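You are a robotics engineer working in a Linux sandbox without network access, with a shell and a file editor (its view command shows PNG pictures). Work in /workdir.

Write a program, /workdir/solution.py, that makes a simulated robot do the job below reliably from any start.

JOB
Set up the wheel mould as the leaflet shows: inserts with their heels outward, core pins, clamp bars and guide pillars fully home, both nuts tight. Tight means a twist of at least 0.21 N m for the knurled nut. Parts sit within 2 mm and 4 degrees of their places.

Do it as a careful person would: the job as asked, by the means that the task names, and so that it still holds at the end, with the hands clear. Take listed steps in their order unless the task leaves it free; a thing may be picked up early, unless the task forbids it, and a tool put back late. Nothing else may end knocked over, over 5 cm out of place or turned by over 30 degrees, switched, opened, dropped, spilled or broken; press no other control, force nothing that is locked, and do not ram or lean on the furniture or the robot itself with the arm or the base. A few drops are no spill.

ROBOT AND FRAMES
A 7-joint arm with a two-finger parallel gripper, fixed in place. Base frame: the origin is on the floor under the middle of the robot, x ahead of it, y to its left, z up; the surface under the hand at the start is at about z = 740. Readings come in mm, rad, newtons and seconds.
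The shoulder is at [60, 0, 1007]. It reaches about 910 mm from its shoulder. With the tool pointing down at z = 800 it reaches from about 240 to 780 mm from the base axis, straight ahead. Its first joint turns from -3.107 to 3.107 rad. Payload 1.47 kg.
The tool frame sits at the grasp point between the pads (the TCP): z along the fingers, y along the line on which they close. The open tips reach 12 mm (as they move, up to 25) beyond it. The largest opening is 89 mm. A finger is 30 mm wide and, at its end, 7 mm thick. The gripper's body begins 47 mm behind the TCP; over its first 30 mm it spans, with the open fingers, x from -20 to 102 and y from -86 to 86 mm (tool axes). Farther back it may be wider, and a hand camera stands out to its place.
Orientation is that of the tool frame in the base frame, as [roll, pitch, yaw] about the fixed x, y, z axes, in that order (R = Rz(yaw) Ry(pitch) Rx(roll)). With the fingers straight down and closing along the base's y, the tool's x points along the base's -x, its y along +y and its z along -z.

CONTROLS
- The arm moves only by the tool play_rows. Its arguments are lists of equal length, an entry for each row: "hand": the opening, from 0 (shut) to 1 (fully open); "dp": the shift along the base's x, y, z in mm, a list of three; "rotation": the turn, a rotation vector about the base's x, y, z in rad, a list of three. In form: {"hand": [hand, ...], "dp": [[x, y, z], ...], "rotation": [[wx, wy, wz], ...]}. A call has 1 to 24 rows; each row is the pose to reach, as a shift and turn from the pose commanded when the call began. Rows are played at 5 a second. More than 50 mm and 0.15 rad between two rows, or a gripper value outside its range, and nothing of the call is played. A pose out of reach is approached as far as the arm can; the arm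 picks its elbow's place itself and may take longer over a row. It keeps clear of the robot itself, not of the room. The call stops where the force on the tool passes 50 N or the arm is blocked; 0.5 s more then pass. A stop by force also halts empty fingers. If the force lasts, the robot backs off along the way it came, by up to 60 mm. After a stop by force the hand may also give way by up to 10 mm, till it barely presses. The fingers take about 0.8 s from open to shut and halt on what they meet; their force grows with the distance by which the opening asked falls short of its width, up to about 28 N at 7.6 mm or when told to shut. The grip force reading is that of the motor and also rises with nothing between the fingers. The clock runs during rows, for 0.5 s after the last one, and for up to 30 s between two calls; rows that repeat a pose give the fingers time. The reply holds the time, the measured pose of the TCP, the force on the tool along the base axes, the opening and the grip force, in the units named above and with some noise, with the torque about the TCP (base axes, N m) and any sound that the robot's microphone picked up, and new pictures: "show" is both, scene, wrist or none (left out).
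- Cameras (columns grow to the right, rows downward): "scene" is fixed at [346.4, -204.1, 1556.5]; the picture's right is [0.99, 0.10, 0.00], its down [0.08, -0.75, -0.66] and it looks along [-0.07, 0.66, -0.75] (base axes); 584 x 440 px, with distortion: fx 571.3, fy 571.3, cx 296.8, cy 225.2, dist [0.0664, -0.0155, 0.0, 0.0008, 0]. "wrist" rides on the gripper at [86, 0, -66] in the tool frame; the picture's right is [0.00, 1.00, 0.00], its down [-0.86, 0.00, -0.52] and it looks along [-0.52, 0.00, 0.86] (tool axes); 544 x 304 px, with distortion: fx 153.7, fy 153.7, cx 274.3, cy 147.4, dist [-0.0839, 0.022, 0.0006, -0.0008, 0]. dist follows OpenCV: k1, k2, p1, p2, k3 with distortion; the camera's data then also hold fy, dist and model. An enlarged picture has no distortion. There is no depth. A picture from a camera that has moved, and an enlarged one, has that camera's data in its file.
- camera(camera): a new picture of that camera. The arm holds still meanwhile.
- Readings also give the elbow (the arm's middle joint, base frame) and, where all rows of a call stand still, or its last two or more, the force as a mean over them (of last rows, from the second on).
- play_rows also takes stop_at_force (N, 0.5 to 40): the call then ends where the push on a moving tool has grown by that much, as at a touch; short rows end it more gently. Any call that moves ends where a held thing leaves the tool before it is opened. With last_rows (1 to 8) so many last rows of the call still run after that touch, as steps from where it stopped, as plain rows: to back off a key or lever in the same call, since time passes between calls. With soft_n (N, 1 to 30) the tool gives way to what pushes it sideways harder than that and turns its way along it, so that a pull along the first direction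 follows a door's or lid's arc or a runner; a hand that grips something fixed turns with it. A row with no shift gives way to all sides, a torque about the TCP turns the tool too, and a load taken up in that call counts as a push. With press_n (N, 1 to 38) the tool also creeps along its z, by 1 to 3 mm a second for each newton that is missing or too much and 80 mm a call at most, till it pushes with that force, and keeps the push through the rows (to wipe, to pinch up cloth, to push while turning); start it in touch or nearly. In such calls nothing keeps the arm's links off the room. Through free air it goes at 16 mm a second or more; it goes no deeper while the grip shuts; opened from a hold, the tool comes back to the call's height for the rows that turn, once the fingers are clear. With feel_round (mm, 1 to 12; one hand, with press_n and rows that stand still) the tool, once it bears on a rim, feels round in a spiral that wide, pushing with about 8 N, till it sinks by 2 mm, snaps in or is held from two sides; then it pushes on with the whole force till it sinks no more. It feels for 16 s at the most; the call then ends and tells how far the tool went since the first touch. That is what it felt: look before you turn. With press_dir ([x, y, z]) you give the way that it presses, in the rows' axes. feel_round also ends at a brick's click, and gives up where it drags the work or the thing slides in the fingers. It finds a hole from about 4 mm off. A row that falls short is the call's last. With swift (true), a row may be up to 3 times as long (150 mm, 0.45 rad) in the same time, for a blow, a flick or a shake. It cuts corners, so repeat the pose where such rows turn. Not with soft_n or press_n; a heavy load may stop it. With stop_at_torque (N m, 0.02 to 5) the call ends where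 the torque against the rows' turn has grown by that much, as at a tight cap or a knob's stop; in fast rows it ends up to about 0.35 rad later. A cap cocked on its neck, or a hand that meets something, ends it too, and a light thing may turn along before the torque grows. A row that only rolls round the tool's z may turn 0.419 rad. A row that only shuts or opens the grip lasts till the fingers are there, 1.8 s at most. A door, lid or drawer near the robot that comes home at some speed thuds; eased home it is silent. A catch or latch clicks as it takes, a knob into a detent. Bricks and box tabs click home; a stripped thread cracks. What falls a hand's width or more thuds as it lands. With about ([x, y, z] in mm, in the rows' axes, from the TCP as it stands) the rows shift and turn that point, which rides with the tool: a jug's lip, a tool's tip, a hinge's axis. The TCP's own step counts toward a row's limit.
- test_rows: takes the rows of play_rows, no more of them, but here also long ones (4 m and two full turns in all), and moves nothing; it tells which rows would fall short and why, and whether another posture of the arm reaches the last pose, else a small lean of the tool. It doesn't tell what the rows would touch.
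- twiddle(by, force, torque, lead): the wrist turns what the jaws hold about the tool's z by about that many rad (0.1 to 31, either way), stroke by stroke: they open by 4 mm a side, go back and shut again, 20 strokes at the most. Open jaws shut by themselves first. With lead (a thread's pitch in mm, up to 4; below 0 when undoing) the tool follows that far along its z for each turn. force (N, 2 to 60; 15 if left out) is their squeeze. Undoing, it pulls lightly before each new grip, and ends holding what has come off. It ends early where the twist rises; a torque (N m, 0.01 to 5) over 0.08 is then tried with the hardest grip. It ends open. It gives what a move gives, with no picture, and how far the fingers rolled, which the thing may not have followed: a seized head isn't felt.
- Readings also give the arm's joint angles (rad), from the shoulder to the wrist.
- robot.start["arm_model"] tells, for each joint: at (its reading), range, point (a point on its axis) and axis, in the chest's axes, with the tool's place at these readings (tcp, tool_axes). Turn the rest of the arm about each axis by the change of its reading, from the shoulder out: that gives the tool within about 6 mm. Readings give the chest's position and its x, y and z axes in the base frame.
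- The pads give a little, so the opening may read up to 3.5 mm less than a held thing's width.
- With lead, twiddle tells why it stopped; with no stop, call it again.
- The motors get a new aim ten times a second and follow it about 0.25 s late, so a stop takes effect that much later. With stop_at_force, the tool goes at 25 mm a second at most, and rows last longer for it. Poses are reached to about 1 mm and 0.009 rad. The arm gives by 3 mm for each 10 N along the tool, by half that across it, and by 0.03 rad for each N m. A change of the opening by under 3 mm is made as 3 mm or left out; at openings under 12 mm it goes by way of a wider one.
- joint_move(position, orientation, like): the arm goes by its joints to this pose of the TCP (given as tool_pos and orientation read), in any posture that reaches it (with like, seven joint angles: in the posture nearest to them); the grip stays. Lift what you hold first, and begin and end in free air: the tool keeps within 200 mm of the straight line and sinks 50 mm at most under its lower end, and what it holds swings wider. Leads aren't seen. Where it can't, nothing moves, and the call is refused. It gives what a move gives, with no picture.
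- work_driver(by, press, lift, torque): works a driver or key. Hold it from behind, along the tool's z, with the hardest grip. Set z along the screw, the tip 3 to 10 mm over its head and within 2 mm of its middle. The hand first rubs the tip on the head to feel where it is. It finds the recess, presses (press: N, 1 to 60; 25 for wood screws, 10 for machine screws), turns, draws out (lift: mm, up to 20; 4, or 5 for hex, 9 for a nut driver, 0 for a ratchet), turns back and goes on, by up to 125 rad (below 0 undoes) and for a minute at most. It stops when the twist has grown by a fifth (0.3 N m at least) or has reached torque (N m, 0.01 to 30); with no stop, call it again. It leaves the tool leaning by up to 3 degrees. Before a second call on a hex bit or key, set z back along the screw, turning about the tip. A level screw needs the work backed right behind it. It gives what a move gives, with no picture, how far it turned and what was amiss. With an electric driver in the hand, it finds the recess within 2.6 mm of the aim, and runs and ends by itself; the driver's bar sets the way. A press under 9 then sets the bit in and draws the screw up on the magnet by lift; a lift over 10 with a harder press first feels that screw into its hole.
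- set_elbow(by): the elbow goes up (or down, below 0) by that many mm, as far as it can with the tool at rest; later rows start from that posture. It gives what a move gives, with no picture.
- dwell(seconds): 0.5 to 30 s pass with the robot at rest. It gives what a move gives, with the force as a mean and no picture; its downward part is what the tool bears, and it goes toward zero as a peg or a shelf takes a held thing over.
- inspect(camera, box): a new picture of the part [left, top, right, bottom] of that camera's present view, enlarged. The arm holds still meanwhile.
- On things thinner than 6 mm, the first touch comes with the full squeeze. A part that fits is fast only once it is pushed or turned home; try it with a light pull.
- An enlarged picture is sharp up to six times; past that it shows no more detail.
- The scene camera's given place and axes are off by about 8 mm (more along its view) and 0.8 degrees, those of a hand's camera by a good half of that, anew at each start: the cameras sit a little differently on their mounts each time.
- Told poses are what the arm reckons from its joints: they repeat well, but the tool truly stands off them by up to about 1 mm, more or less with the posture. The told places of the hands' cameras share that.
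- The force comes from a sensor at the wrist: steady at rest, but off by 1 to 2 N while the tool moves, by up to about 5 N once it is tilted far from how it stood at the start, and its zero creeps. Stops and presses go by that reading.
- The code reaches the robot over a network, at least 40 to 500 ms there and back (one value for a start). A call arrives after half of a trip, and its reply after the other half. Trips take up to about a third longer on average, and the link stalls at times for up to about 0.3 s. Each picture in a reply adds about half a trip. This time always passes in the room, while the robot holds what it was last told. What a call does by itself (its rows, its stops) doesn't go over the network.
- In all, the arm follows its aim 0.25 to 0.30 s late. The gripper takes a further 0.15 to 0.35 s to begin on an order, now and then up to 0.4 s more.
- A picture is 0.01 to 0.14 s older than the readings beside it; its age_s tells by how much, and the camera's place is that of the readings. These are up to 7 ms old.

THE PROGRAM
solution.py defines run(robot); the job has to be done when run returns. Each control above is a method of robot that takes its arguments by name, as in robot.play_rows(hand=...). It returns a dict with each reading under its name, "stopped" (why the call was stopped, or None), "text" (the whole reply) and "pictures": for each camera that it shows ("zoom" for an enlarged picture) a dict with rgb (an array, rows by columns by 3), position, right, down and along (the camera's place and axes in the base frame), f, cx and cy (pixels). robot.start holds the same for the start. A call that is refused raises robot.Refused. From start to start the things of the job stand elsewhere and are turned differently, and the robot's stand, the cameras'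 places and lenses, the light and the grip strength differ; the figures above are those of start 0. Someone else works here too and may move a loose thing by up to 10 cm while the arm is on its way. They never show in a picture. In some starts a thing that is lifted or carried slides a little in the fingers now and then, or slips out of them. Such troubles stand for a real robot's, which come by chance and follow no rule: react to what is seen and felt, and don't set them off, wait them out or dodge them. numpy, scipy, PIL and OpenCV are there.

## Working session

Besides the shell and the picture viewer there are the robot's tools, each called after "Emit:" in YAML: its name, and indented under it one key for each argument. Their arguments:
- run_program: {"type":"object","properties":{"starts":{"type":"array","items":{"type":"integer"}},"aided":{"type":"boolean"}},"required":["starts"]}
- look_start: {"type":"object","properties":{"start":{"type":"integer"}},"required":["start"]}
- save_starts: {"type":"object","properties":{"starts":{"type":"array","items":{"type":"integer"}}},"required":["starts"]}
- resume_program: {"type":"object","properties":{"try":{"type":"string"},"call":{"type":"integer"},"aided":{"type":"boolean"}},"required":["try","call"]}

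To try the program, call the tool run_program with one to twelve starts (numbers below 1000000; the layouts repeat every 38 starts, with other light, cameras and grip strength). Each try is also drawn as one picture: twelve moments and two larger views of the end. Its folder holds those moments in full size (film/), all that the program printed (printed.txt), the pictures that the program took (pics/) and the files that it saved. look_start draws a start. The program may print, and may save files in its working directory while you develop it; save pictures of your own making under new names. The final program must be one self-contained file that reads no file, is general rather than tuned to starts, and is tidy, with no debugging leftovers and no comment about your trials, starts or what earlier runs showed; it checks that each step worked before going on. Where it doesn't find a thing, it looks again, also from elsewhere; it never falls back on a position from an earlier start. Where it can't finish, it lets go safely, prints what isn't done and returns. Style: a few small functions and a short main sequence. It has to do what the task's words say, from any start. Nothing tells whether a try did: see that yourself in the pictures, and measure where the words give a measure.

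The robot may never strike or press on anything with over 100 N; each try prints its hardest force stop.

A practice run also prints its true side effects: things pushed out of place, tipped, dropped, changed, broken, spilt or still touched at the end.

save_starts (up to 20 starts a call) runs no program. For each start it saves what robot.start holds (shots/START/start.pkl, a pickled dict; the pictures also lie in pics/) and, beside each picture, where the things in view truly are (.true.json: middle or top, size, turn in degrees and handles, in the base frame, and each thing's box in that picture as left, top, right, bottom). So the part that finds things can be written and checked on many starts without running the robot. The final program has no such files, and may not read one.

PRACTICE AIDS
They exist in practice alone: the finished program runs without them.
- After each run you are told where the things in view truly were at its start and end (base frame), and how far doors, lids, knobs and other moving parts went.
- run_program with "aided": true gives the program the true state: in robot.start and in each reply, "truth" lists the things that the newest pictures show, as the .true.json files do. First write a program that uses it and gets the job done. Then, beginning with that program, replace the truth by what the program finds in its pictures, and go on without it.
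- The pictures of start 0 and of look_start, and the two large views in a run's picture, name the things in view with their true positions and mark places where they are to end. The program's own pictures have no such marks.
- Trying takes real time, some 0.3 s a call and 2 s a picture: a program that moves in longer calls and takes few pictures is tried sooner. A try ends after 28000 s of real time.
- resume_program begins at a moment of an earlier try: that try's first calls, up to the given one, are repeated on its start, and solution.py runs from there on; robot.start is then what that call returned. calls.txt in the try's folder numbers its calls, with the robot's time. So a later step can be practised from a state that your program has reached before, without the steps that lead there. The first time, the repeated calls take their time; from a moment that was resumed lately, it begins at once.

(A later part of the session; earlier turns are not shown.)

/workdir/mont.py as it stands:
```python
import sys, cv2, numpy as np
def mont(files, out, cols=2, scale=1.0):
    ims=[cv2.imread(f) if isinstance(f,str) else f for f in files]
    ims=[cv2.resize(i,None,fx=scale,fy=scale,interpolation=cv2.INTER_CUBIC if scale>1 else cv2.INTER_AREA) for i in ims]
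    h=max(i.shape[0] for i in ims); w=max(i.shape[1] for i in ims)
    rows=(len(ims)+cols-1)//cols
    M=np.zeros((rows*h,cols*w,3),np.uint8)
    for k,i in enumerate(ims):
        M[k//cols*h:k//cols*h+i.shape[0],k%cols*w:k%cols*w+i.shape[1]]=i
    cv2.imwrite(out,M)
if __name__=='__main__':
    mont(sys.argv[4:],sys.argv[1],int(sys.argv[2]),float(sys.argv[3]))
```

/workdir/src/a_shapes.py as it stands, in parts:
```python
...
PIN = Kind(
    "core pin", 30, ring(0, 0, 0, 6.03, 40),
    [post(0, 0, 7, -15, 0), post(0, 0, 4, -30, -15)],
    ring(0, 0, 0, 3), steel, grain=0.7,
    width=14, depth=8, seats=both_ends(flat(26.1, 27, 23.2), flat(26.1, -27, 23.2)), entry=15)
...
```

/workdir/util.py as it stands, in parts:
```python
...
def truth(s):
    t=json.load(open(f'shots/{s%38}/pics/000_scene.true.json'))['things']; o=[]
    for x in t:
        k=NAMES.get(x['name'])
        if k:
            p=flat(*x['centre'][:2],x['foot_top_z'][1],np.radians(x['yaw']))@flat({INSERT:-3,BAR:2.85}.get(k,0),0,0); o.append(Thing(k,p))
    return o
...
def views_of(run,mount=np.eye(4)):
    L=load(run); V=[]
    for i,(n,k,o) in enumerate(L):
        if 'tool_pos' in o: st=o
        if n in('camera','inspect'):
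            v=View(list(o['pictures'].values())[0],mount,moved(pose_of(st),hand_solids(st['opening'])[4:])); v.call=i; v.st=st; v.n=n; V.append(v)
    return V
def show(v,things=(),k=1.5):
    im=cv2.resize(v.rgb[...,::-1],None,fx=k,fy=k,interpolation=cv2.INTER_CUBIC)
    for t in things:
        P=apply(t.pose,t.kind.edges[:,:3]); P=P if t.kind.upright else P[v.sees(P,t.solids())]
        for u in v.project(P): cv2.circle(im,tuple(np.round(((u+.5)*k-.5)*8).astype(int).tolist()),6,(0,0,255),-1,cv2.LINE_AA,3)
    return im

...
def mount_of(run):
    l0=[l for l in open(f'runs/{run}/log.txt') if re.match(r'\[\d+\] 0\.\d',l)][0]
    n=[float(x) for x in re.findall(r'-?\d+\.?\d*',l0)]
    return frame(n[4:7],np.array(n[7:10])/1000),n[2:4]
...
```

```bash
cd /workdir; cat src/e_plan.py src/f_job.py; cat dev.py exp.py exp2.py ed.py
```

```text
# ---------------------------------------------------------------- planning

SLACK = 7.0         # by which the open fingers are wider than the part
RIGHTING = 0.96     # the hand's largest lean at the bench top; the rest of a right angle is its least


@dataclass(eq=False)
class Grasp:
    thing: Thing
    hold: np.ndarray        # the part's pose in the tool's frame
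    width: float
    direct: bool            # whether the part can go into its seat, or be stood up, like this
    cost: float             # how much less secure it is than the plain grasp

    @property
    def tool(self):
        return self.thing.pose @ inv(self.hold)

    @property
    def opening(self):
        return self.width + (2 * SLACK if self.thing.kind in LYING else SLACK)

    @property
    def hang(self):
        """How far the part, or else the hand, reaches below the TCP."""
        return max(30, self.tool[2, 3] - self.thing.bounds(0)[:, 2].min())

    def room(self, solids, tool=None):
        """How far the open hand stays from the solids."""
        tool = self.tool if tool is None else tool
        near = [solid for solid in solids if distance([solid], tool[:3, 3]) < 190]
        return distance(near, apply(tool, skin(hand_solids(self.opening)))).min()


def grips(kind):
    """Where the fingers can close on a part: place and heading, width, and the lean that leads straight on."""
    if kind is INSERT:
        return [(flat(0, 0, 0, k * PI / 2), kind.width, None if k % 2 else 0) for k in range(4)]
    if kind is BAR:
        return [(flat(-2.85, 0, 0, turn), kind.width, 0) for turn in (PI / 2, -PI / 2)]
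    if not kind.period:
        return [(flat(0, 0, 0, k * PI / 12), kind.width, 0) for k in range(24)]
    half = kind.edges[:, 0].max()
    found = [(flat(0, y, 0, turn), 2 * half, None) for y in (0, 10, -10) for turn in (PI / 2, -PI / 2)]
    for turn, lean in product((0, PI), (RIGHTING, RIGHTING - PI / 2)):
        place = flat(0, 0, 0, turn) @ flat(np.sign(lean) * min(0, half - 22), 0, 0)
        if any(lean_of(inv(pose) @ place @ tool_at(0, 0, 0, 0, lean)) < RIGHTING + 0.01 for _, pose in kind.better):
            found.append((place, kind.width, lean))
    return found


def grasps(thing):
    """All ways to take a part from above; a leaning hand reaches farther, or nearer."""
    kind = thing.kind
    for place, width, straight in grips(kind):
        floor = min(kind.height - 2, 10.5 if straight is None else 99)
        for lean in {straight or 0, 0, 0.2, 0.35, 0.5, 0.65, -0.25}:
            depth = min(kind.depth + 8 * abs(lean), floor - (15 - 13 * abs(lean)) * abs(np.sin(lean)))
            tool = place @ tool_at(0, 0, -depth, 0, lean) @ flat(13 * lean, 0, -tip_length(width))
            cost = 0 if lean == straight else 5 * abs(lean) + 2 * (straight is None)
            if reachable(thing.pose @ tool):
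                yield Grasp(thing, inv(tool), width, lean == straight, cost)


def goals(bench, grasp):
    """The vacant seats that the hand can serve with this grasp, with their merits."""
    kind = grasp.thing.kind
    near = bench.leaflet + [solid for thing in bench.loose if thing is not grasp.thing for solid in thing.solids()]
    for index, turn in product(bench.vacant(kind), [0] if kind.period else np.arange(12) * PI / 6):
        seat = kind.seats[index] @ flat(0, 0, 0, turn)
        tool = bench.bolster.pose @ seat @ inv(grasp.hold)
        if reachable(tool) and reachable(at_height(tool, LOOKOUT)):
            yield min(grasp.room(near, tool), 15) - abs(abs(roll_of(tool)) - 1), index, seat


def is_direct(bench, grasp):
    return grasp.direct and (
        grasp.thing.kind not in (INSERT, BAR) or any(goal[0] > 0 for goal in goals(bench, grasp)))


def merit(bench, grasp):
    """A grasp is good if it has room, is secure and leads straight on."""
    gap = grasp.room(bench.solids(but=grasp.thing))
    return (min(gap, 10) - 10 * (gap < 1.5) + 8 * is_direct(bench, grasp)
            - grasp.cost - 0.5 * abs(roll_of(grasp.tool)))


def best_grasp(bench, things):
    options = [grasp for thing in things for grasp in grasps(thing)]
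    if not options:
        raise Trouble(f"the {things[0].kind.name} is out of reach")
    return max(options, key=lambda grasp: merit(bench, grasp))


def clearings(bench):
    """The emptiest spots between the places where things have been seen on the bench."""
    spots = level_grid(bench.bolster.pose[:2, 3], 320, TABLE + 8, 10).reshape(-1, 3)
    reach = norm((spots - SHOULDER)[:, :2], axis=1)
    inland = (bench.area.find_simplex(spots[:, None, :2] + ring(0, 0, 0, 25, 8)[:, :2]) >= 0).all(1)
    spots = spots[inland & (reach > 340) & (reach < 620)]
    free = distance(bench.solids(), spots)
    for _ in range(6):
        spot = spots[free.argmax()]
        free[norm(spots - spot, axis=1) < 70] = 0
        yield spot[:2]


def turn_up(grasp):
    """Renames the grasp of a fallen part: the side toward the hand is to be its top."""
    kind, pose = min(grasp.thing.kind.better, key=lambda better: lean_of(inv(grasp.hold @ better[1])))
    grasp.thing, grasp.hold = Thing(kind, grasp.thing.pose @ pose), grasp.hold @ pose


def free_place(bench, grasp):
    """A pose on the bench at which the held part can be set down and taken better."""
    kind, solids, places = grasp.thing.kind, bench.solids(), []
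    for spot, turn in product(clearings(bench), np.arange(12) * PI / 6):
        there = Thing(kind, flat(*spot, TABLE + kind.height, turn))
        tool = there.pose @ inv(grasp.hold)
        gap = min(grasp.room(solids, tool), distance(solids, skin(there.solids())).min(), 25)
        if gap > 3 and reachable(tool) and abs(roll_of(tool)) < (2.6 if lean_of(tool) < 0.1 else 1.7):
            later = max(merit(bench, again) for again in grasps(there)) if kind.period else 0
            places.append((0.5 * gap + later - abs(roll_of(tool)), there.pose))
    if not places:
        raise Trouble("there is no free place on the bench")
    return max(places, key=lambda place: place[0])[1]


# ---------------------------------------------------------------- handling

def sight(bench, thing):
    """Finds a loose part anew in a close picture."""
    kind, others = thing.kind, bench.solids(but=thing)
    if kind in LYING:
        view = bench.arm.look(thing.bounds(25))
        seen = lying_in(view, bench.tint, thing.pose[:2, 3], 70, bench.bolster.solids())
        found = min((one for one in seen if one.kind is kind), default=Thing(kind, thing.pose, 0),
                    key=lambda one: apart(one.pose, thing.pose))
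    else:
        view = bench.arm.look(thing.bounds(12))
        found = best_twin(thing, view, others)
    LOG('sight', found.score, found.pose[:2, 3] - thing.pose[:2, 3], wrap(yaw_of(found.pose) - yaw_of(thing.pose)))
    if not confirmed(found, view):
        raise Trouble(f"the {kind.name} is not where it was")
    thing.pose = found.pose


def choose(bench, kind):
    """Goes over the part to take next, which may be one that is in the way, and plans its grasp."""
    if not bench.waiting(kind):
        raise Trouble(f"no {kind.name} is to be seen")
    grasp = best_grasp(bench, bench.waiting(kind))
    in_the_way = [thing for thing in bench.loose
                  if thing is not grasp.thing and thing.kind is not HOLDER and grasp.room(thing.solids()) < 1]
    if in_the_way:
        grasp = best_grasp(bench, in_the_way)
    bench.arm.grip(grasp.opening)
    bench.travel(at_height(grasp.tool, LOOKOUT))
    sight(bench, grasp.thing)
    bench.check_around(grasp.thing)
    return best_grasp(bench, [grasp.thing])


def take(bench, grasp):
    arm, thing = bench.arm, grasp.thing
    arm.grip(grasp.opening)
    bench.travel(raised(grasp.tool, thing.kind.depth + 30))
    if thing.kind not in LYING:
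        sight(bench, thing)
    if norm(rotvec(inv(arm.aim) @ grasp.tool)) > 0.3:
        raise Trouble(f"the {thing.kind.name} has turned")
    arm.go(raised(grasp.tool, thing.kind.depth + 12))
    arm.move(grasp.tool, step=4, stop_at_force=6)
    if arm.pose[2, 3] > grasp.tool[2, 3] + 2.5:
        bench.felt += moved(raised(arm.pose, -4), hand_solids(grasp.opening)[4::4])
        raise Trouble(f"the fingers met something beside the {thing.kind.name}")
    arm.grip(0)
    if abs(arm.state["opening"] - grasp.width) > 3:
        arm.grip(grasp.opening)
        raise Trouble(f"the fingers missed the {thing.kind.name}")
    centred = grasp.hold[1, 3]
    grasp.hold = inv(arm.pose) @ thing.pose
    grasp.hold[1, 3] = centred
    bench.loose.remove(thing)
    bench.held, bench.felt = grasp, []


def check_hold(bench, grasp):
    """Measures how the part lies in the fingers, as it may have slid; tells whether that worked."""
    arm, kind = bench.arm, grasp.thing.kind
    held = Thing(kind, arm.pose @ grasp.hold)
    view = arm.look(held.bounds(12))
    for slid in (0, 5, 10):
        found = fit(kind, raised(held.pose, -slid), [view], (3, 3, 3, 0.05, 0.05, 0.03), reaches=CLOSE)
        hold = inv(arm.pose) @ found.pose
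        LOG('hand', kind.name, found.score, hold[:3, 3] - grasp.hold[:3, 3], np.degrees(rotvec(hold @ inv(grasp.hold))), arm.state['opening'])
        if found.score > 0.7 and confirmed(found, view) and abs(arm.state["opening"] - grasp.width) < 3:
            if norm(rotvec(hold @ inv(grasp.hold))) < 0.03:
                hold[:3, :3] = grasp.hold[:3, :3]
            grasp.hold = hold
            return True
    return False


def let_go(bench):
    if bench.held:
        bench.arm.grip(bench.held.opening)
        bench.held = None


def set_aside(bench, grasp):
    """Puts the held part on a free spot: a fallen one upright if it can, an upturned one on its side."""
    arm, kind = bench.arm, grasp.thing.kind
    if kind is UPTURNED:
        grasp.hold = inv(tool_at(0, 0, 11, 0, RIGHTING))
    elif kind.upright and grasp.direct:
        turn_up(grasp)
    grasp.thing.pose = free_place(bench, grasp)
    LOG('aside', (inv(bench.bolster.pose) @ grasp.thing.pose)[:2, 3], roll_of(grasp.tool), lean_of(grasp.tool))
    bench.travel(raised(grasp.tool, 30), grasp.hang)
    if not kind.upright:
        check_hold(bench, grasp)
    arm.go(raised(grasp.tool, 14))
    met = arm.touch(22, force=5)
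    LOG('set', met, arm.pose[2, 3] - grasp.tool[2, 3])
    if not met or arm.pose[2, 3] > grasp.tool[2, 3] + 10:
        bench.felt += grasp.thing.solids()
        raise Trouble(f"the {kind.name} does not meet the bench where it should")
    arm.go(arm.pose)
    let_go(bench)
    bench.loose.append(grasp.thing)
    arm.go(at_height(arm.aim, CLEAR + 40))


def lower(bench, grasp, goal):
    """Lowers the held part to the goal, feeling for the way where it bears on a rim."""
    arm, tool = bench.arm, goal @ inv(grasp.hold)

    def left():
        return (arm.pose @ grasp.hold)[2, 3] - goal[2, 3]

    for force in (6, 10, 10, 10, 10):
        met = arm.move(raised(tool, -1.5), step=2, stop_at_force=force)
        LOG('down', bool(met), (inv(tool) @ arm.pose)[:3, 3] * (1, 1, -1))
        if left() > 2 and not check_hold(bench, grasp):
            break
        if left() <= 2:
            return
        arm.play([arm.aim] * 4, press_n=12, feel_round=3)
        LOG('feel', (arm.state['stopped'] or '')[16:60], (inv(tool) @ arm.pose)[:3, 3] * (1, 1, -1), arm.state['contact_force'])
        arm.move(arm.pose)
        tool = raised(arm.pose, -left())
    raise Trouble(f"the {grasp.thing.kind.name} does not go in")


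def tighten(arm, seat):
    """Runs the nut between the fingers down its stud until the twist is well above the one asked."""
    def twiddle(by, torque):
        arm.state = arm.robot.twiddle(by=by, force=20, torque=torque, lead=1.25)
        arm.aim, arm.opening = arm.pose, arm.state["opening"]
        LOG('twiddle', arm.state['stopped'], arm.state['fingers rolled'], arm.pose[:3, 3] - seat[:3, 3])
        return "torque asked" in (arm.state["stopped"] or "")

    lowest = seat[2, 3] + tip_length(NUT.width) - NUT.depth + 2
    for _ in range(5):
        if twiddle(31, 0.25) and (twiddle(1, 0.31) or twiddle(1, 0.25)):
            return
        arm.go(tool_at(*seat[:2, 3], max(arm.aim[2, 3], lowest), yaw_of(arm.aim) + PI))
    raise Trouble("the nut does not get tight")


def press_home(bench, kind, top):
    """Pushes on a part's top with shut fingers."""
    arm = bench.arm
    x, y, z = apply(top, (0, 25 * (kind is BAR), 0))
    arm.grip(0)
    arm.go(tool_at(x, y, z + tip_length(0) + 22, yaw_of(arm.aim) + PI))
    arm.touch(30, force=20)
    arm.go(at_height(arm.aim, z + tip_length(0) + 40))
    arm.grip(kind.width + SLACK)


def finish(bench, kind, index):
    """Gets the part that stands in its seat between the fingers fully home, and checks that it is."""
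    arm, seat = bench.arm, bench.seat(kind, index).pose
    if kind is NUT:
        tighten(arm, seat)
    arm.go(raised(arm.aim, 45))
    proud = bench.proud(kind, index)
    if proud is not None and proud > 3.5 and kind is not NUT:
        press_home(bench, kind, seat)
        proud = bench.proud(kind, index)
    if proud is None or proud > 4:
        raise Trouble(f"the {kind.name} is not home")
    bench.filled.append((kind, index))


def install(bench, grasp):
    arm, kind = bench.arm, grasp.thing.kind
    _, index, seat = max(goals(bench, grasp), key=lambda goal: goal[0])

    def tool(height):
        return raised(bench.bolster.pose @ seat @ inv(grasp.hold), height)

    def line_up():
        if not check_hold(bench, grasp):
            raise Trouble(f"the {kind.name} has slipped")
        bench.check_bolster(moved(arm.pose @ grasp.hold, kind.solids))

    bench.travel(at_height(tool(0), CLEAR + grasp.hang), grasp.hang)
    line_up()
    arm.go(at_height(tool(0), arm.aim[2, 3]), tool(kind.entry + 10))
    line_up()
    arm.close_in(tool(kind.entry + 2))
    LOG('over', (inv(tool(kind.entry + 2)) @ arm.pose)[:3, 3] * (1, 1, -1), np.degrees(rotvec(inv(tool(0)) @ arm.pose)))
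    lower(bench, grasp, raised(bench.bolster.pose @ seat, 8 if kind in (BAR, NUT) else 0))
    if kind is not NUT:
        let_go(bench)
    bench.held = None
    finish(bench, kind, index)


def free_hand(bench):
    if bench.held and bench.arm.state["opening"] > 4:
        set_aside(bench, bench.held)
    let_go(bench)
    bench.arm.go(at_height(bench.arm.aim, max(LOOKOUT, bench.arm.aim[2, 3])))


def recover(bench, kind):
    """Sets down what is held and looks over the bench anew; a missing part may be in a seat."""
    free_hand(bench)
    bench.arm.grip(FULL_OPENING)
    bench.survey()
    for index in bench.vacant(kind):
        if len(bench.waiting(kind)) < len(bench.vacant(kind)):
            x, y, z = bench.seat(kind, index).pose[:3, 3]
            tool = tool_at(x, y, z + 60, bearing(bench.bolster.pose))
            bench.arm.grip(kind.width + SLACK)
            bench.travel(tool)
            if (proud := bench.proud(kind, index)) is not None:
                if kind is NUT:
                    bench.arm.touch(60 - proud - tip_length(kind.width) + kind.depth - 1.5)
                finish(bench, kind, index)


def fit_all(bench, kind):
    """Fills all seats of a kind; a part that cannot go straight in is set aside and taken anew."""
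    trouble = None
    for _ in range(2 * len(kind.seats) + 12):
        try:
            if trouble:
                recover(bench, kind)
                trouble = None
            elif bench.vacant(kind):
                grasp = choose(bench, kind)
                straight = grasp.thing.kind is kind and is_direct(bench, grasp)
                LOG('GRASP', grasp.thing.kind.name, merit(bench, grasp), straight, grasp.thing.pose[:2, 3], roll_of(grasp.tool), lean_of(grasp.tool), grasp.room(bench.solids(but=grasp.thing)))
                take(bench, grasp)
                (install if straight else set_aside)(bench, grasp)
        except (Trouble, bench.arm.robot.Refused) as error:
            trouble = error
            LOG('TROUBLE', error, bench.arm.state['opening'])
    if bench.vacant(kind):
        raise Trouble(trouble or f"no way was found to fit the {kind.name}")


def withdraw(bench):
    """Leaves the hand empty and clear; what finds no free place is let go where it first touches."""
    try:
        free_hand(bench)
    except (Trouble, bench.arm.robot.Refused):
        if bench.held:
            bench.arm.touch(200, force=5)
            let_go(bench)
        bench.arm.move(raised(bench.arm.aim, 80))


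def run(robot):
    bench = None
    try:
        bench = Bench(Arm(robot))
        LOG(bench.bolster.score, bench.bolster.pose[:2, 3], bench.arm.mount[:3, 3], rotvec(bench.arm.mount) * 1000)
        for kind in STEPS:
            fit_all(bench, kind)
        print("The wheel mould is set up.")
    except (Trouble, robot.Refused) as trouble:
        missing = {kind.name: len(bench.vacant(kind) if bench else kind.seats) for kind in STEPS}
        print(f"Stopped, as {trouble}. Not fitted:",
              ", ".join(f"{count} x {name}" for name, count in missing.items() if count))
    if bench:
        withdraw(bench)


import pickle as _pk, time as _time, traceback as _tb
np.set_printoptions(precision=2, suppress=True, linewidth=200)
_LOG = open('log.txt', 'w')
def LOG(*a):
    print('[%d]' % (len(REC.log) - 1), *[round(float(x), 2) if isinstance(x, (float, np.floating)) else x for x in a], file=_LOG, flush=True)
class _Rec:
    def __init__(s, r): s._r = r; s.log = [('start', {}, r.start)]; s.start = r.start; s.Refused = r.Refused
    def __getattr__(s, n):
        def f(**k):
            o = getattr(s._r, n)(**k); s.log.append((n, k, o))
            if o.get('stopped') and 'stop_at_force' not in k: LOG('STOP', n, o['stopped'])
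            if o.get('sound'): LOG('SOUND', o['sound'])
            return o
        return f
_run = run
def run(robot):
    global REC
    REC = _Rec(robot); t0 = _time.time()
    try: _run(REC)
    except Exception: LOG(_tb.format_exc()); print(_tb.format_exc()[-90:])
    finally:
        import cv2
        for n, k, o in REC.log:
            for p in o.get('pictures', {}).values(): p['rgb'] = cv2.imencode('.png', p['rgb'])[1]
        _pk.dump(REC.log, open('log.pkl', 'wb')); print('real', round(_time.time() - t0), 'calls', len(REC.log))

_take = take
_rng = np.random.default_rng(int(_time.time() * 1000) % 100000)
DROPS = {INSERT: 2, PIN: 1, BAR: 2, NUT: 2, PILLAR: 1}
def take(bench, grasp):
    _take(bench, grasp)
    arm, kind = bench.arm, grasp.thing.kind
    if DROPS.get(kind):
        DROPS[kind] -= 1
        arm.go(at_height(arm.aim, CLEAR + grasp.hang))
        arm.go(arm.aim @ frame(turn=(*_rng.normal(0, 0.2 if kind is INSERT else 0.1, 2), 0)))
        arm.grip(60); arm.grip(0)
        raise Trouble('deliberate drop')
_fit_all = fit_all
def fit_all(bench, kind):
    try: _fit_all(bench, kind)
    except Trouble as e:
        LOG('GAVE UP', kind.name, e); print('gave up', kind.name)
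        if kind in (INSERT, BAR): raise

_take = take
_rng = np.random.default_rng(int(_time.time()))
DROPS = [1, 1, 1]
STEPS_ALL = STEPS
def take(bench, grasp):
    _take(bench, grasp)
    arm, kind = bench.arm, grasp.thing.kind
    if kind is INSERT and DROPS and not any(t.kind.upright for t in bench.loose):
        DROPS.pop()
        spot = next(clearings(bench))
        mode = _rng.integers(4)
        b = bearing(flat(*spot, 0))
        tool = tool_at(*spot, TABLE + 50, b)
        tool = tool @ frame(turn=[(0, 1.05, 0), (1.0, 0, 0), (0, 1.05, 0), (0, 0.5, 0)][mode])
        tool = raised(tool, [0, 25, 60, 70][mode])
        LOG('DROP', mode)
        bench.travel(tool, 60)
        arm.grip(70); arm.go(raised(arm.aim, 50)); arm.grip(0)
        raise Trouble('deliberate drop')
_fit_all = fit_all
def fit_all(bench, kind):
    if kind is INSERT:
        try: _fit_all(bench, kind)
        except Trouble as e: LOG('AGAIN', e); _fit_all(bench, kind)
def sub(p,*pairs):
    s=open('src/'+p).read()
    for a,b in pairs:
        if isinstance(a,tuple): a=s[s.index(a[0]):s.index(a[1])]
        assert s.count(a)==1,(p,a,s.count(a))
        s=s.replace(a,b)
    open('src/'+p,'w').write(s)
```

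```bash
cd /workdir; cp -r src src_019; ls runs | tail -20; cat s.sh st.py c.py util.py t8.py t9.py; for d in runs/019_*; do echo $d; grep -E "TROUB|GAVE|sight 0\.[0-5]" $d/log.txt | cut -c1-140 | head -40; done
```

```text
017_start14
017_start17
017_start18
017_start3
017_start7
017_start9
018_start0
018_start10
018_start18
018_start3
018_start5
018_start8
019_start39
019_start40
019_start42
019_start44
019_start49
019_start51
019_start53
019_start57
for d in runs/$1_start*; do echo "== $d"; grep -E "TROUBLE|STOP|SOUND|aside|set |feel|Trouble|Error" $d/log.txt | grep -v -E "twiddle the twist at|it sank and" | cut -c1-170; done
import sys,glob,re,numpy as np,collections
np.set_printoptions(precision=2,suppress=True,linewidth=200)
D=collections.defaultdict(list)
for f in sorted(g for a in sys.argv[1:] for g in glob.glob(f'runs/{a}_start*/log.txt')):
    kind=''
    for l in open(f):
        m=re.match(r'\[\d+\] (\w+) (.*)',l)
        if not m: continue
        key,rest=m.groups(); nums=[float(x) for x in re.findall(r'-?\d+\.?\d*(?:e-?\d+)?',rest)]
        if key=='GRASP': kind=re.match(r'[a-z ]+',rest).group().strip(); D[key,kind].append([nums[0],nums[-1]])
        if key in('hand','sight','bolster','over','SEATED'): D[key,kind].append(nums)
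        if key=='down': D[key,kind].append([('True' in rest)*1.]+nums)
for k in sorted(D):
    a=np.array(D[k]); print(k,len(a),'\n   med',np.median(a,0),'min',a.min(0),'max',a.max(0))
from util import *
L=load(sys.argv[1])
for i in range(int(sys.argv[2]),int(sys.argv[3])+1):
    n,k,o=L[i]
    if 'tool_pos' in o: print(i,n[:4],len(k.get('dp',[])),np.array(k.get('dp',[0])[-1]).round(1),o['tool_pos'],'F',o['contact_force'],o['opening'],np.array(o['joint angles']),o['elbow'][2],(o['stopped'] or '')[:70],[x for x in o if x not in L[3][2] and x not in('mean force','stopped')])
import pickle,json,time,glob,sys
from mont import mont
exec(''.join(open(f).read() for f in sorted(glob.glob('src/[a-e]_*.py'))))
np.set_printoptions(precision=2,suppress=True,linewidth=200)
NAMES={'cavity insert':INSERT,'core pin':PIN,'clamp bar':BAR,'guide pillar':PILLAR,'knurled nut':NUT,'core pin holder':HOLDER}
def truth(s):
    t=json.load(open(f'shots/{s%38}/pics/000_scene.true.json'))['things']; o=[]
    for x in t:
        k=NAMES.get(x['name'])
        if k:
            p=flat(*x['centre'][:2],x['foot_top_z'][1],np.radians(x['yaw']))@flat({INSERT:-3,BAR:2.85}.get(k,0),0,0); o.append(Thing(k,p))
    return o
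def pose_of(st): return frame(st['tool_pos'],Rotation.from_euler('xyz',st['orientation']).as_rotvec())
def load(run):
    L=pickle.load(open(f'runs/{run}/log.pkl','rb'))
    for n,k,o in L:
        for p in o.get('pictures',{}).values():
            if p['rgb'].ndim<3: p['rgb']=cv2.imdecode(p['rgb'],1)
    return L
def views_of(run,mount=np.eye(4)):
    L=load(run); V=[]
    for i,(n,k,o) in enumerate(L):
        if 'tool_pos' in o: st=o
        if n in('camera','inspect'):
            v=View(list(o['pictures'].values())[0],mount,moved(pose_of(st),hand_solids(st['opening'])[4:])); v.call=i; v.st=st; v.n=n; V.append(v)
    return V
def show(v,things=(),k=1.5):
    im=cv2.resize(v.rgb[...,::-1],None,fx=k,fy=k,interpolation=cv2.INTER_CUBIC)
    for t in things:
        P=apply(t.pose,t.kind.edges[:,:3]); P=P if t.kind.upright else P[v.sees(P,t.solids())]
        for u in v.project(P): cv2.circle(im,tuple(np.round(((u+.5)*k-.5)*8).astype(int).tolist()),6,(0,0,255),-1,cv2.LINE_AA,3)
    return im

import re
def mount_of(run):
    l0=[l for l in open(f'runs/{run}/log.txt') if re.match(r'\[\d+\] 0\.\d',l)][0]
    n=[float(x) for x in re.findall(r'-?\d+\.?\d*',l0)]
    return frame(n[4:7],np.array(n[7:10])/1000),n[2:4]
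def crop(v,t,things,r=22,k=7):
    u=v.project(t.pose[:3,3]); im=show(v,things,k); im=cv2.copyMakeBorder(im,r*k,r*k,r*k,r*k,cv2.BORDER_CONSTANT)
    x,y=(u*k).astype(int); return im[y:y+2*r*k,x:x+2*r*k]
from util import *
ims=[]
for run,c,K,p in (('019_start49',247,TUMBLED[3],(399,178)),('019_start49',343,TUMBLED[3],(399,178)),('019_start53',768,NUT,(419,347)),('019_start42',293,HEEL_UP,(32.3,593.3))):
    m,_=mount_of(run); v=[v for v in views_of(run,m) if v.call in(c,c-1) and v.n=='inspect'][0]
    t=max((refit(Thing(K,flat(*p,TABLE+K.height,y)),[v]) for y in np.arange(36)*PI/18),key=lambda t:t.score); print(t.score,t.pose[:2,3])
    im=cv2.resize(v.rgb[...,::-1],None,fx=1.2,fy=1.2); P=apply(t.pose,t.kind.edges[:,:3]); P=P[v.sees(P,t.solids())]
    for u in v.project(P): cv2.circle(im,tuple(np.round((u+.5)*1.2-.5).astype(int).tolist()),1,(255,0,0),-1)
    ims.append(cv2.resize(im,(652,365)))
cv2.imwrite('v/a.png',np.vstack([np.hstack(ims[:2]),np.hstack(ims[2:])]))
from util import *
LOG=lambda *a:None
exec(open('src/d_bench.py').read())
for arg in sys.argv[1:]:
  run,*sel=arg.split(',')
  m,bxy=mount_of(run); V=views_of(run,m)
  calls=[int(re.match(r'\[(\d+)\]',l).group(1)) for l in open(f'runs/{run}/log.txt') if ' survey ' in l]
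  for c in [calls[int(i)] for i in sel]:
    tiles=[v for v in V if v.call<=c and v.n=='inspect'][-8:]
    B=Bench.__new__(Bench); B.leaflet=[]; B.filled=[]; B.loose=[]; B.felt=[]
    B.bolster=max((bolster_in(v,flat(*bxy,767.2),150) for v in tiles),key=lambda t:t.score)
    B.tint=np.median(np.vstack([t.rgb.reshape(-1,3) for t in tiles]),axis=0)
    t0=time.time(); cs=[t for t in B.standing(tiles,(INSERT,*TUMBLED)) if t.kind is not HOLDER and t.score>0.55]; print(run,c,'time',round(time.time()-t0,1))
    cs.sort(key=lambda t:-t.score)
    while cs:
        g=[t for t in cs if apart(t.pose,cs[0].pose)<25]; print('    ',cs[0].pose[:2,3].round(),[('U' if t.kind is INSERT else str(TUMBLED.index(t.kind)))+':%.2f'%t.score for t in g[:5]]); cs=[t for t in cs if t not in g]
runs/019_start39
[62] TROUBLE deliberate drop 0.0
[108] TROUBLE deliberate drop 0.0
[304] TROUBLE deliberate drop 0.0
[416] TROUBLE the fingers missed the fallen core pin 43.5
[437] TROUBLE the core pin is out of reach 88.8
[543] TROUBLE deliberate drop 0.0
[589] TROUBLE deliberate drop 0.0
[646] TROUBLE no clamp bar is to be seen 32.3
[669] TROUBLE no clamp bar is to be seen 32.3
[692] TROUBLE no clamp bar is to be seen 32.8
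[722] TROUBLE no clamp bar is to be seen 32.8
[746] TROUBLE no clamp bar is to be seen 32.1
[769] TROUBLE no clamp bar is to be seen 32.3
[769] GAVE UP clamp bar no clamp bar is to be seen
runs/019_start40
[55] TROUBLE deliberate drop 0.0
[117] TROUBLE deliberate drop 0.0
[287] TROUBLE no insert is to be seen 42.9
[313] TROUBLE no insert is to be seen 42.9
[337] TROUBLE no insert is to be seen 42.9
[362] TROUBLE no insert is to be seen 42.9
[385] TROUBLE no insert is to be seen 42.9
[409] TROUBLE no insert is to be seen 42.2
[409] GAVE UP insert no insert is to be seen
runs/019_start42
[52] TROUBLE deliberate drop 0.0
[96] TROUBLE deliberate drop 0.0
[200] TROUBLE a core pin has been moved 42.9
[232] TROUBLE a core pin has been moved 42.9
[262] TROUBLE the arm was stopped in row 3: the arm was blocked (arm near the robot's body) 42.9
[293] sight 0.5 [ 1.53 -0.9 ] 0.0
[293] TROUBLE the tumbled insert is not where it was 42.9
[325] TROUBLE a core pin has been moved 42.9
[331] TROUBLE the arm was stopped in row 2: the arm was blocked (arm near the robot's body) 88.8
[358] TROUBLE a core pin has been moved 42.9
[389] GAVE UP insert no way was found to fit the insert
runs/019_start44
[54] TROUBLE deliberate drop 0.0
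[93] TROUBLE deliberate drop 0.0
[219] TROUBLE no insert is to be seen 42.8
[250] TROUBLE no insert is to be seen 43.3
[275] TROUBLE no insert is to be seen 42.4
[300] TROUBLE no insert is to be seen 42.4
[328] TROUBLE no insert is to be seen 42.0
[352] TROUBLE no insert is to be seen 42.8
[377] TROUBLE no insert is to be seen 43.3
[377] GAVE UP insert no insert is to be seen
runs/019_start49
[53] TROUBLE deliberate drop 0.0
[90] TROUBLE deliberate drop 0.0
[157] TROUBLE the arm was stopped in row 4: the held thing left the tool 0.0
[247] sight 0.43 [ 0.37 -0.4 ] -0.02
[247] TROUBLE the tumbled insert is not where it was 42.8
[272] sight 0.45 [ 0.42 -0.07] -0.02
[272] TROUBLE the tumbled insert is not where it was 43.2
[295] sight 0.55 [ 0.5  -0.26] -0.02
[295] TROUBLE the tumbled insert is not where it was 42.8
[319] sight 0.53 [ 0.78 -0.11] -0.01
[319] TROUBLE the tumbled insert is not where it was 42.8
[343] sight 0.29 [0.49 0.22] -0.01
[343] TROUBLE the tumbled insert is not where it was 42.5
[366] sight 0.39 [ 0.38 -0.53] -0.01
[366] TROUBLE the tumbled insert is not where it was 42.5
[366] GAVE UP insert the tumbled insert is not where it was
runs/019_start51
[54] TROUBLE deliberate drop 0.0
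[92] TROUBLE deliberate drop 0.0
[267] TROUBLE no insert is to be seen 42.8
[295] TROUBLE no insert is to be seen 42.8
[320] TROUBLE no insert is to be seen 42.8
[347] TROUBLE no insert is to be seen 42.8
[378] TROUBLE no insert is to be seen 42.5
[402] TROUBLE no insert is to be seen 42.8
[402] GAVE UP insert no insert is to be seen
runs/019_start53
[52] TROUBLE deliberate drop 0.0
[90] TROUBLE deliberate drop 0.0
[275] TROUBLE deliberate drop 0.0
[348] sight 0.37 [ 2.01 -0.21] 0.0
[348] TROUBLE the upturned core pin is not where it was 20.7
[544] TROUBLE deliberate drop 0.0
[580] TROUBLE deliberate drop 0.0
[674] TROUBLE deliberate drop 0.0
[709] TROUBLE deliberate drop 0.0
[768] sight 0.44 [ 0.54 -0.27] 0.0
[768] TROUBLE the knurled nut is not where it was 34.0
[791] sight 0.45 [ 0.5  -0.32] 0.0
[791] TROUBLE the knurled nut is not where it was 34.0
[817] sight 0.49 [ 0.44 -0.42] 0.0
[817] TROUBLE the knurled nut is not where it was 34.3
[842] sight 0.42 [ 0.32 -0.71] 0.0
[842] TROUBLE the knurled nut is not where it was 34.7
[865] sight 0.44 [ 0.76 -0.37] 0.0
[865] TROUBLE the knurled nut is not where it was 34.7
[891] sight 0.49 [ 0.45 -0.1 ] 0.0
[891] TROUBLE the knurled nut is not where it was 33.7
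[891] GAVE UP knurled nut the knurled nut is not where it was
[905] TROUBLE deliberate drop 0.0
runs/019_start57
[60] TROUBLE deliberate drop 0.0
[96] TROUBLE deliberate drop 0.0
[290] TROUBLE deliberate drop 0.0
[466] sight 0.0 [0. 0.] 0.0
[466] TROUBLE the clamp bar is not where it was 32.9
[502] TROUBLE deliberate drop 0.0
[537] TROUBLE deliberate drop 0.0
[629] TROUBLE deliberate drop 0.0
[666] TROUBLE deliberate drop 0.0
[770] TROUBLE deliberate drop 0.0
```

```bash
cd /workdir; sed -n 1,200p runs/019_start42/log.txt | cut -c1-190 | sed -n 8,80p; cat > t12.py <<'E'
from util import *
ims=[]
run='019_start42'
m,_=mount_of(run); V=views_of(run,m)
T=truth(42)
for c in (200,232,325,358):
    v=[v for v in V if v.call==c][0]
    ims.append(show(v,[t for t in T if t.kind is PIN],1.4))
cv2.imwrite('v/a.png',np.vstack([np.hstack(ims[:2]),np.hstack(ims[2:])]))
E
python3 t12.py
```

```text
[66] elbow -0.72
[69] elbow -0.92
[71] elbow -0.66
[77] follow 0.98 [ 0.3   0.23 -0.66]
[77] survey 15 ['ert0.87', 'ert0.82', 'nut0.79', 'nut0.75']
[81] elbow -0.64
[82] sight 0.92 [-0.   -0.12] 0.0
[83] GRASP insert 17.23 True [223.89 394.11] -1.53 0.0 34.14
[85] elbow -0.64
[87] elbow -0.63
[89] sight 0.93 [-0.06  0.13] 0.01
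[96] TROUBLE deliberate drop 0.0
[100] elbow -0.61
[106] elbow -0.61
[108] elbow -0.61
[110] elbow -0.69
[112] elbow -0.69
[121] follow 0.97 [-0.7   0.27 -1.48]
[121] survey 15 ['ert0.87', 'lar0.86', 'nut0.84', 'lar0.84']
[124] sight 0.99 [0.11 0.19] -0.0
[125] GRASP insert 17.42 True [218.49 399.92] 1.15 0.0 36.86
[129] sight 0.96 [ 0.22 -0.48] -0.0
[135] hand insert 0.92 [-0.06  0.31  0.17] [-0.07 -0.34  0.17] 36.0
[136] bolster 0.82 [-0.1   0.39]
[139] hand insert 0.92 [ 0.27 -0.14 -0.1 ] [ 0.1  -0.29  0.17] 36.0
[140] bolster 0.75 [ 0.04 -0.03]
[144] over [-0.7  -0.31 -0.27] [0.06 0.   0.06]
[145] down False [-0.13  0.12  0.03]
[148] SEATED insert 2 0.96 [-1.13 -0.19  1.9 ] 0.73
[152] sight 0.97 [ 0.32 -0.16] 0.0
[153] GRASP insert 14.26 True [127.1  465.62] 1.25 0.0 6.89
[157] sight 0.94 [ 0.25 -0.02] 0.01
[163] hand insert 0.93 [-0.21 -0.02 -0.12] [ 0.11 -0.38 -0.11] 36.0
[164] bolster 0.8 [ 0.11 -0.34]
[167] hand insert 0.92 [ 0.18  0.01 -0.13] [ 0.17 -0.32 -0.06] 36.0
[168] bolster 0.83 [ 0.25 -0.2 ]
[172] over [ 0.48 -0.47 -0.55] [ 0.11 -0.11  0.07]
[173] down False [-0.02  0.73  0.25]
[176] SEATED insert 0 0.96 [-0.27  0.65  0.47] 0.74
[180] sight 0.94 [ 0.08 -0.71] -0.01
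[181] GRASP tumbled insert 9.59 False [ 14.34 631.5 ] -0.81 0.0 24.8
[185] sight 0.89 [ 0.   -0.25] 0.0
[188] aside [-225.95 -127.85] 0.99 0.0
[193] set True 0.1
[199] sight 0.75 [-0.24 -0.11] 0.0
[200] TROUBLE a core pin has been moved 42.9
[211] elbow -0.64
[213] elbow -0.64
[215] elbow -0.75
[217] elbow -0.75
[220] elbow -0.68
[222] elbow -0.68
[228] follow 0.92 [-0.67  0.48 -1.76]
[228] survey 13 ['ert0.85', 'pin0.82', 'nut0.80', 'ert0.76']
[231] sight 0.75 [ 2.04 -0.96] -0.01
[232] TROUBLE a core pin has been moved 42.9
[245] elbow -0.74
[247] elbow -0.74
[250] elbow -0.81
[252] elbow -0.81
[254] elbow -0.61
[256] elbow -0.61
[260] follow 0.98 [ 1.86  0.08 -2.1 ]
[260] survey 13 ['nut0.84', 'ert0.84', 'ert0.83', 'nut0.77']
[262] STOP play_rows stopped in row 3: the arm was blocked (arm near the robot's body); the commanded pose is now the measured one
[262] TROUBLE the arm was stopped in row 3: the arm was blocked (arm near the robot's body) 42.9
[267] elbow -0.4
[274] elbow -0.61
[276] elbow -0.61
[285] follow 0.95 [ 0.83  0.13 -3.3 ]
[285] survey 13 ['bar0.84', 'lar0.83', 'nut0.82', 'ert0.77']
[288] sight 0.82 [ 1.83 -0.54] -0.0
[289] GRASP tumbled insert 17.51 False [ 32.29 593.3 ] 0.98 0.61 49.12
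```

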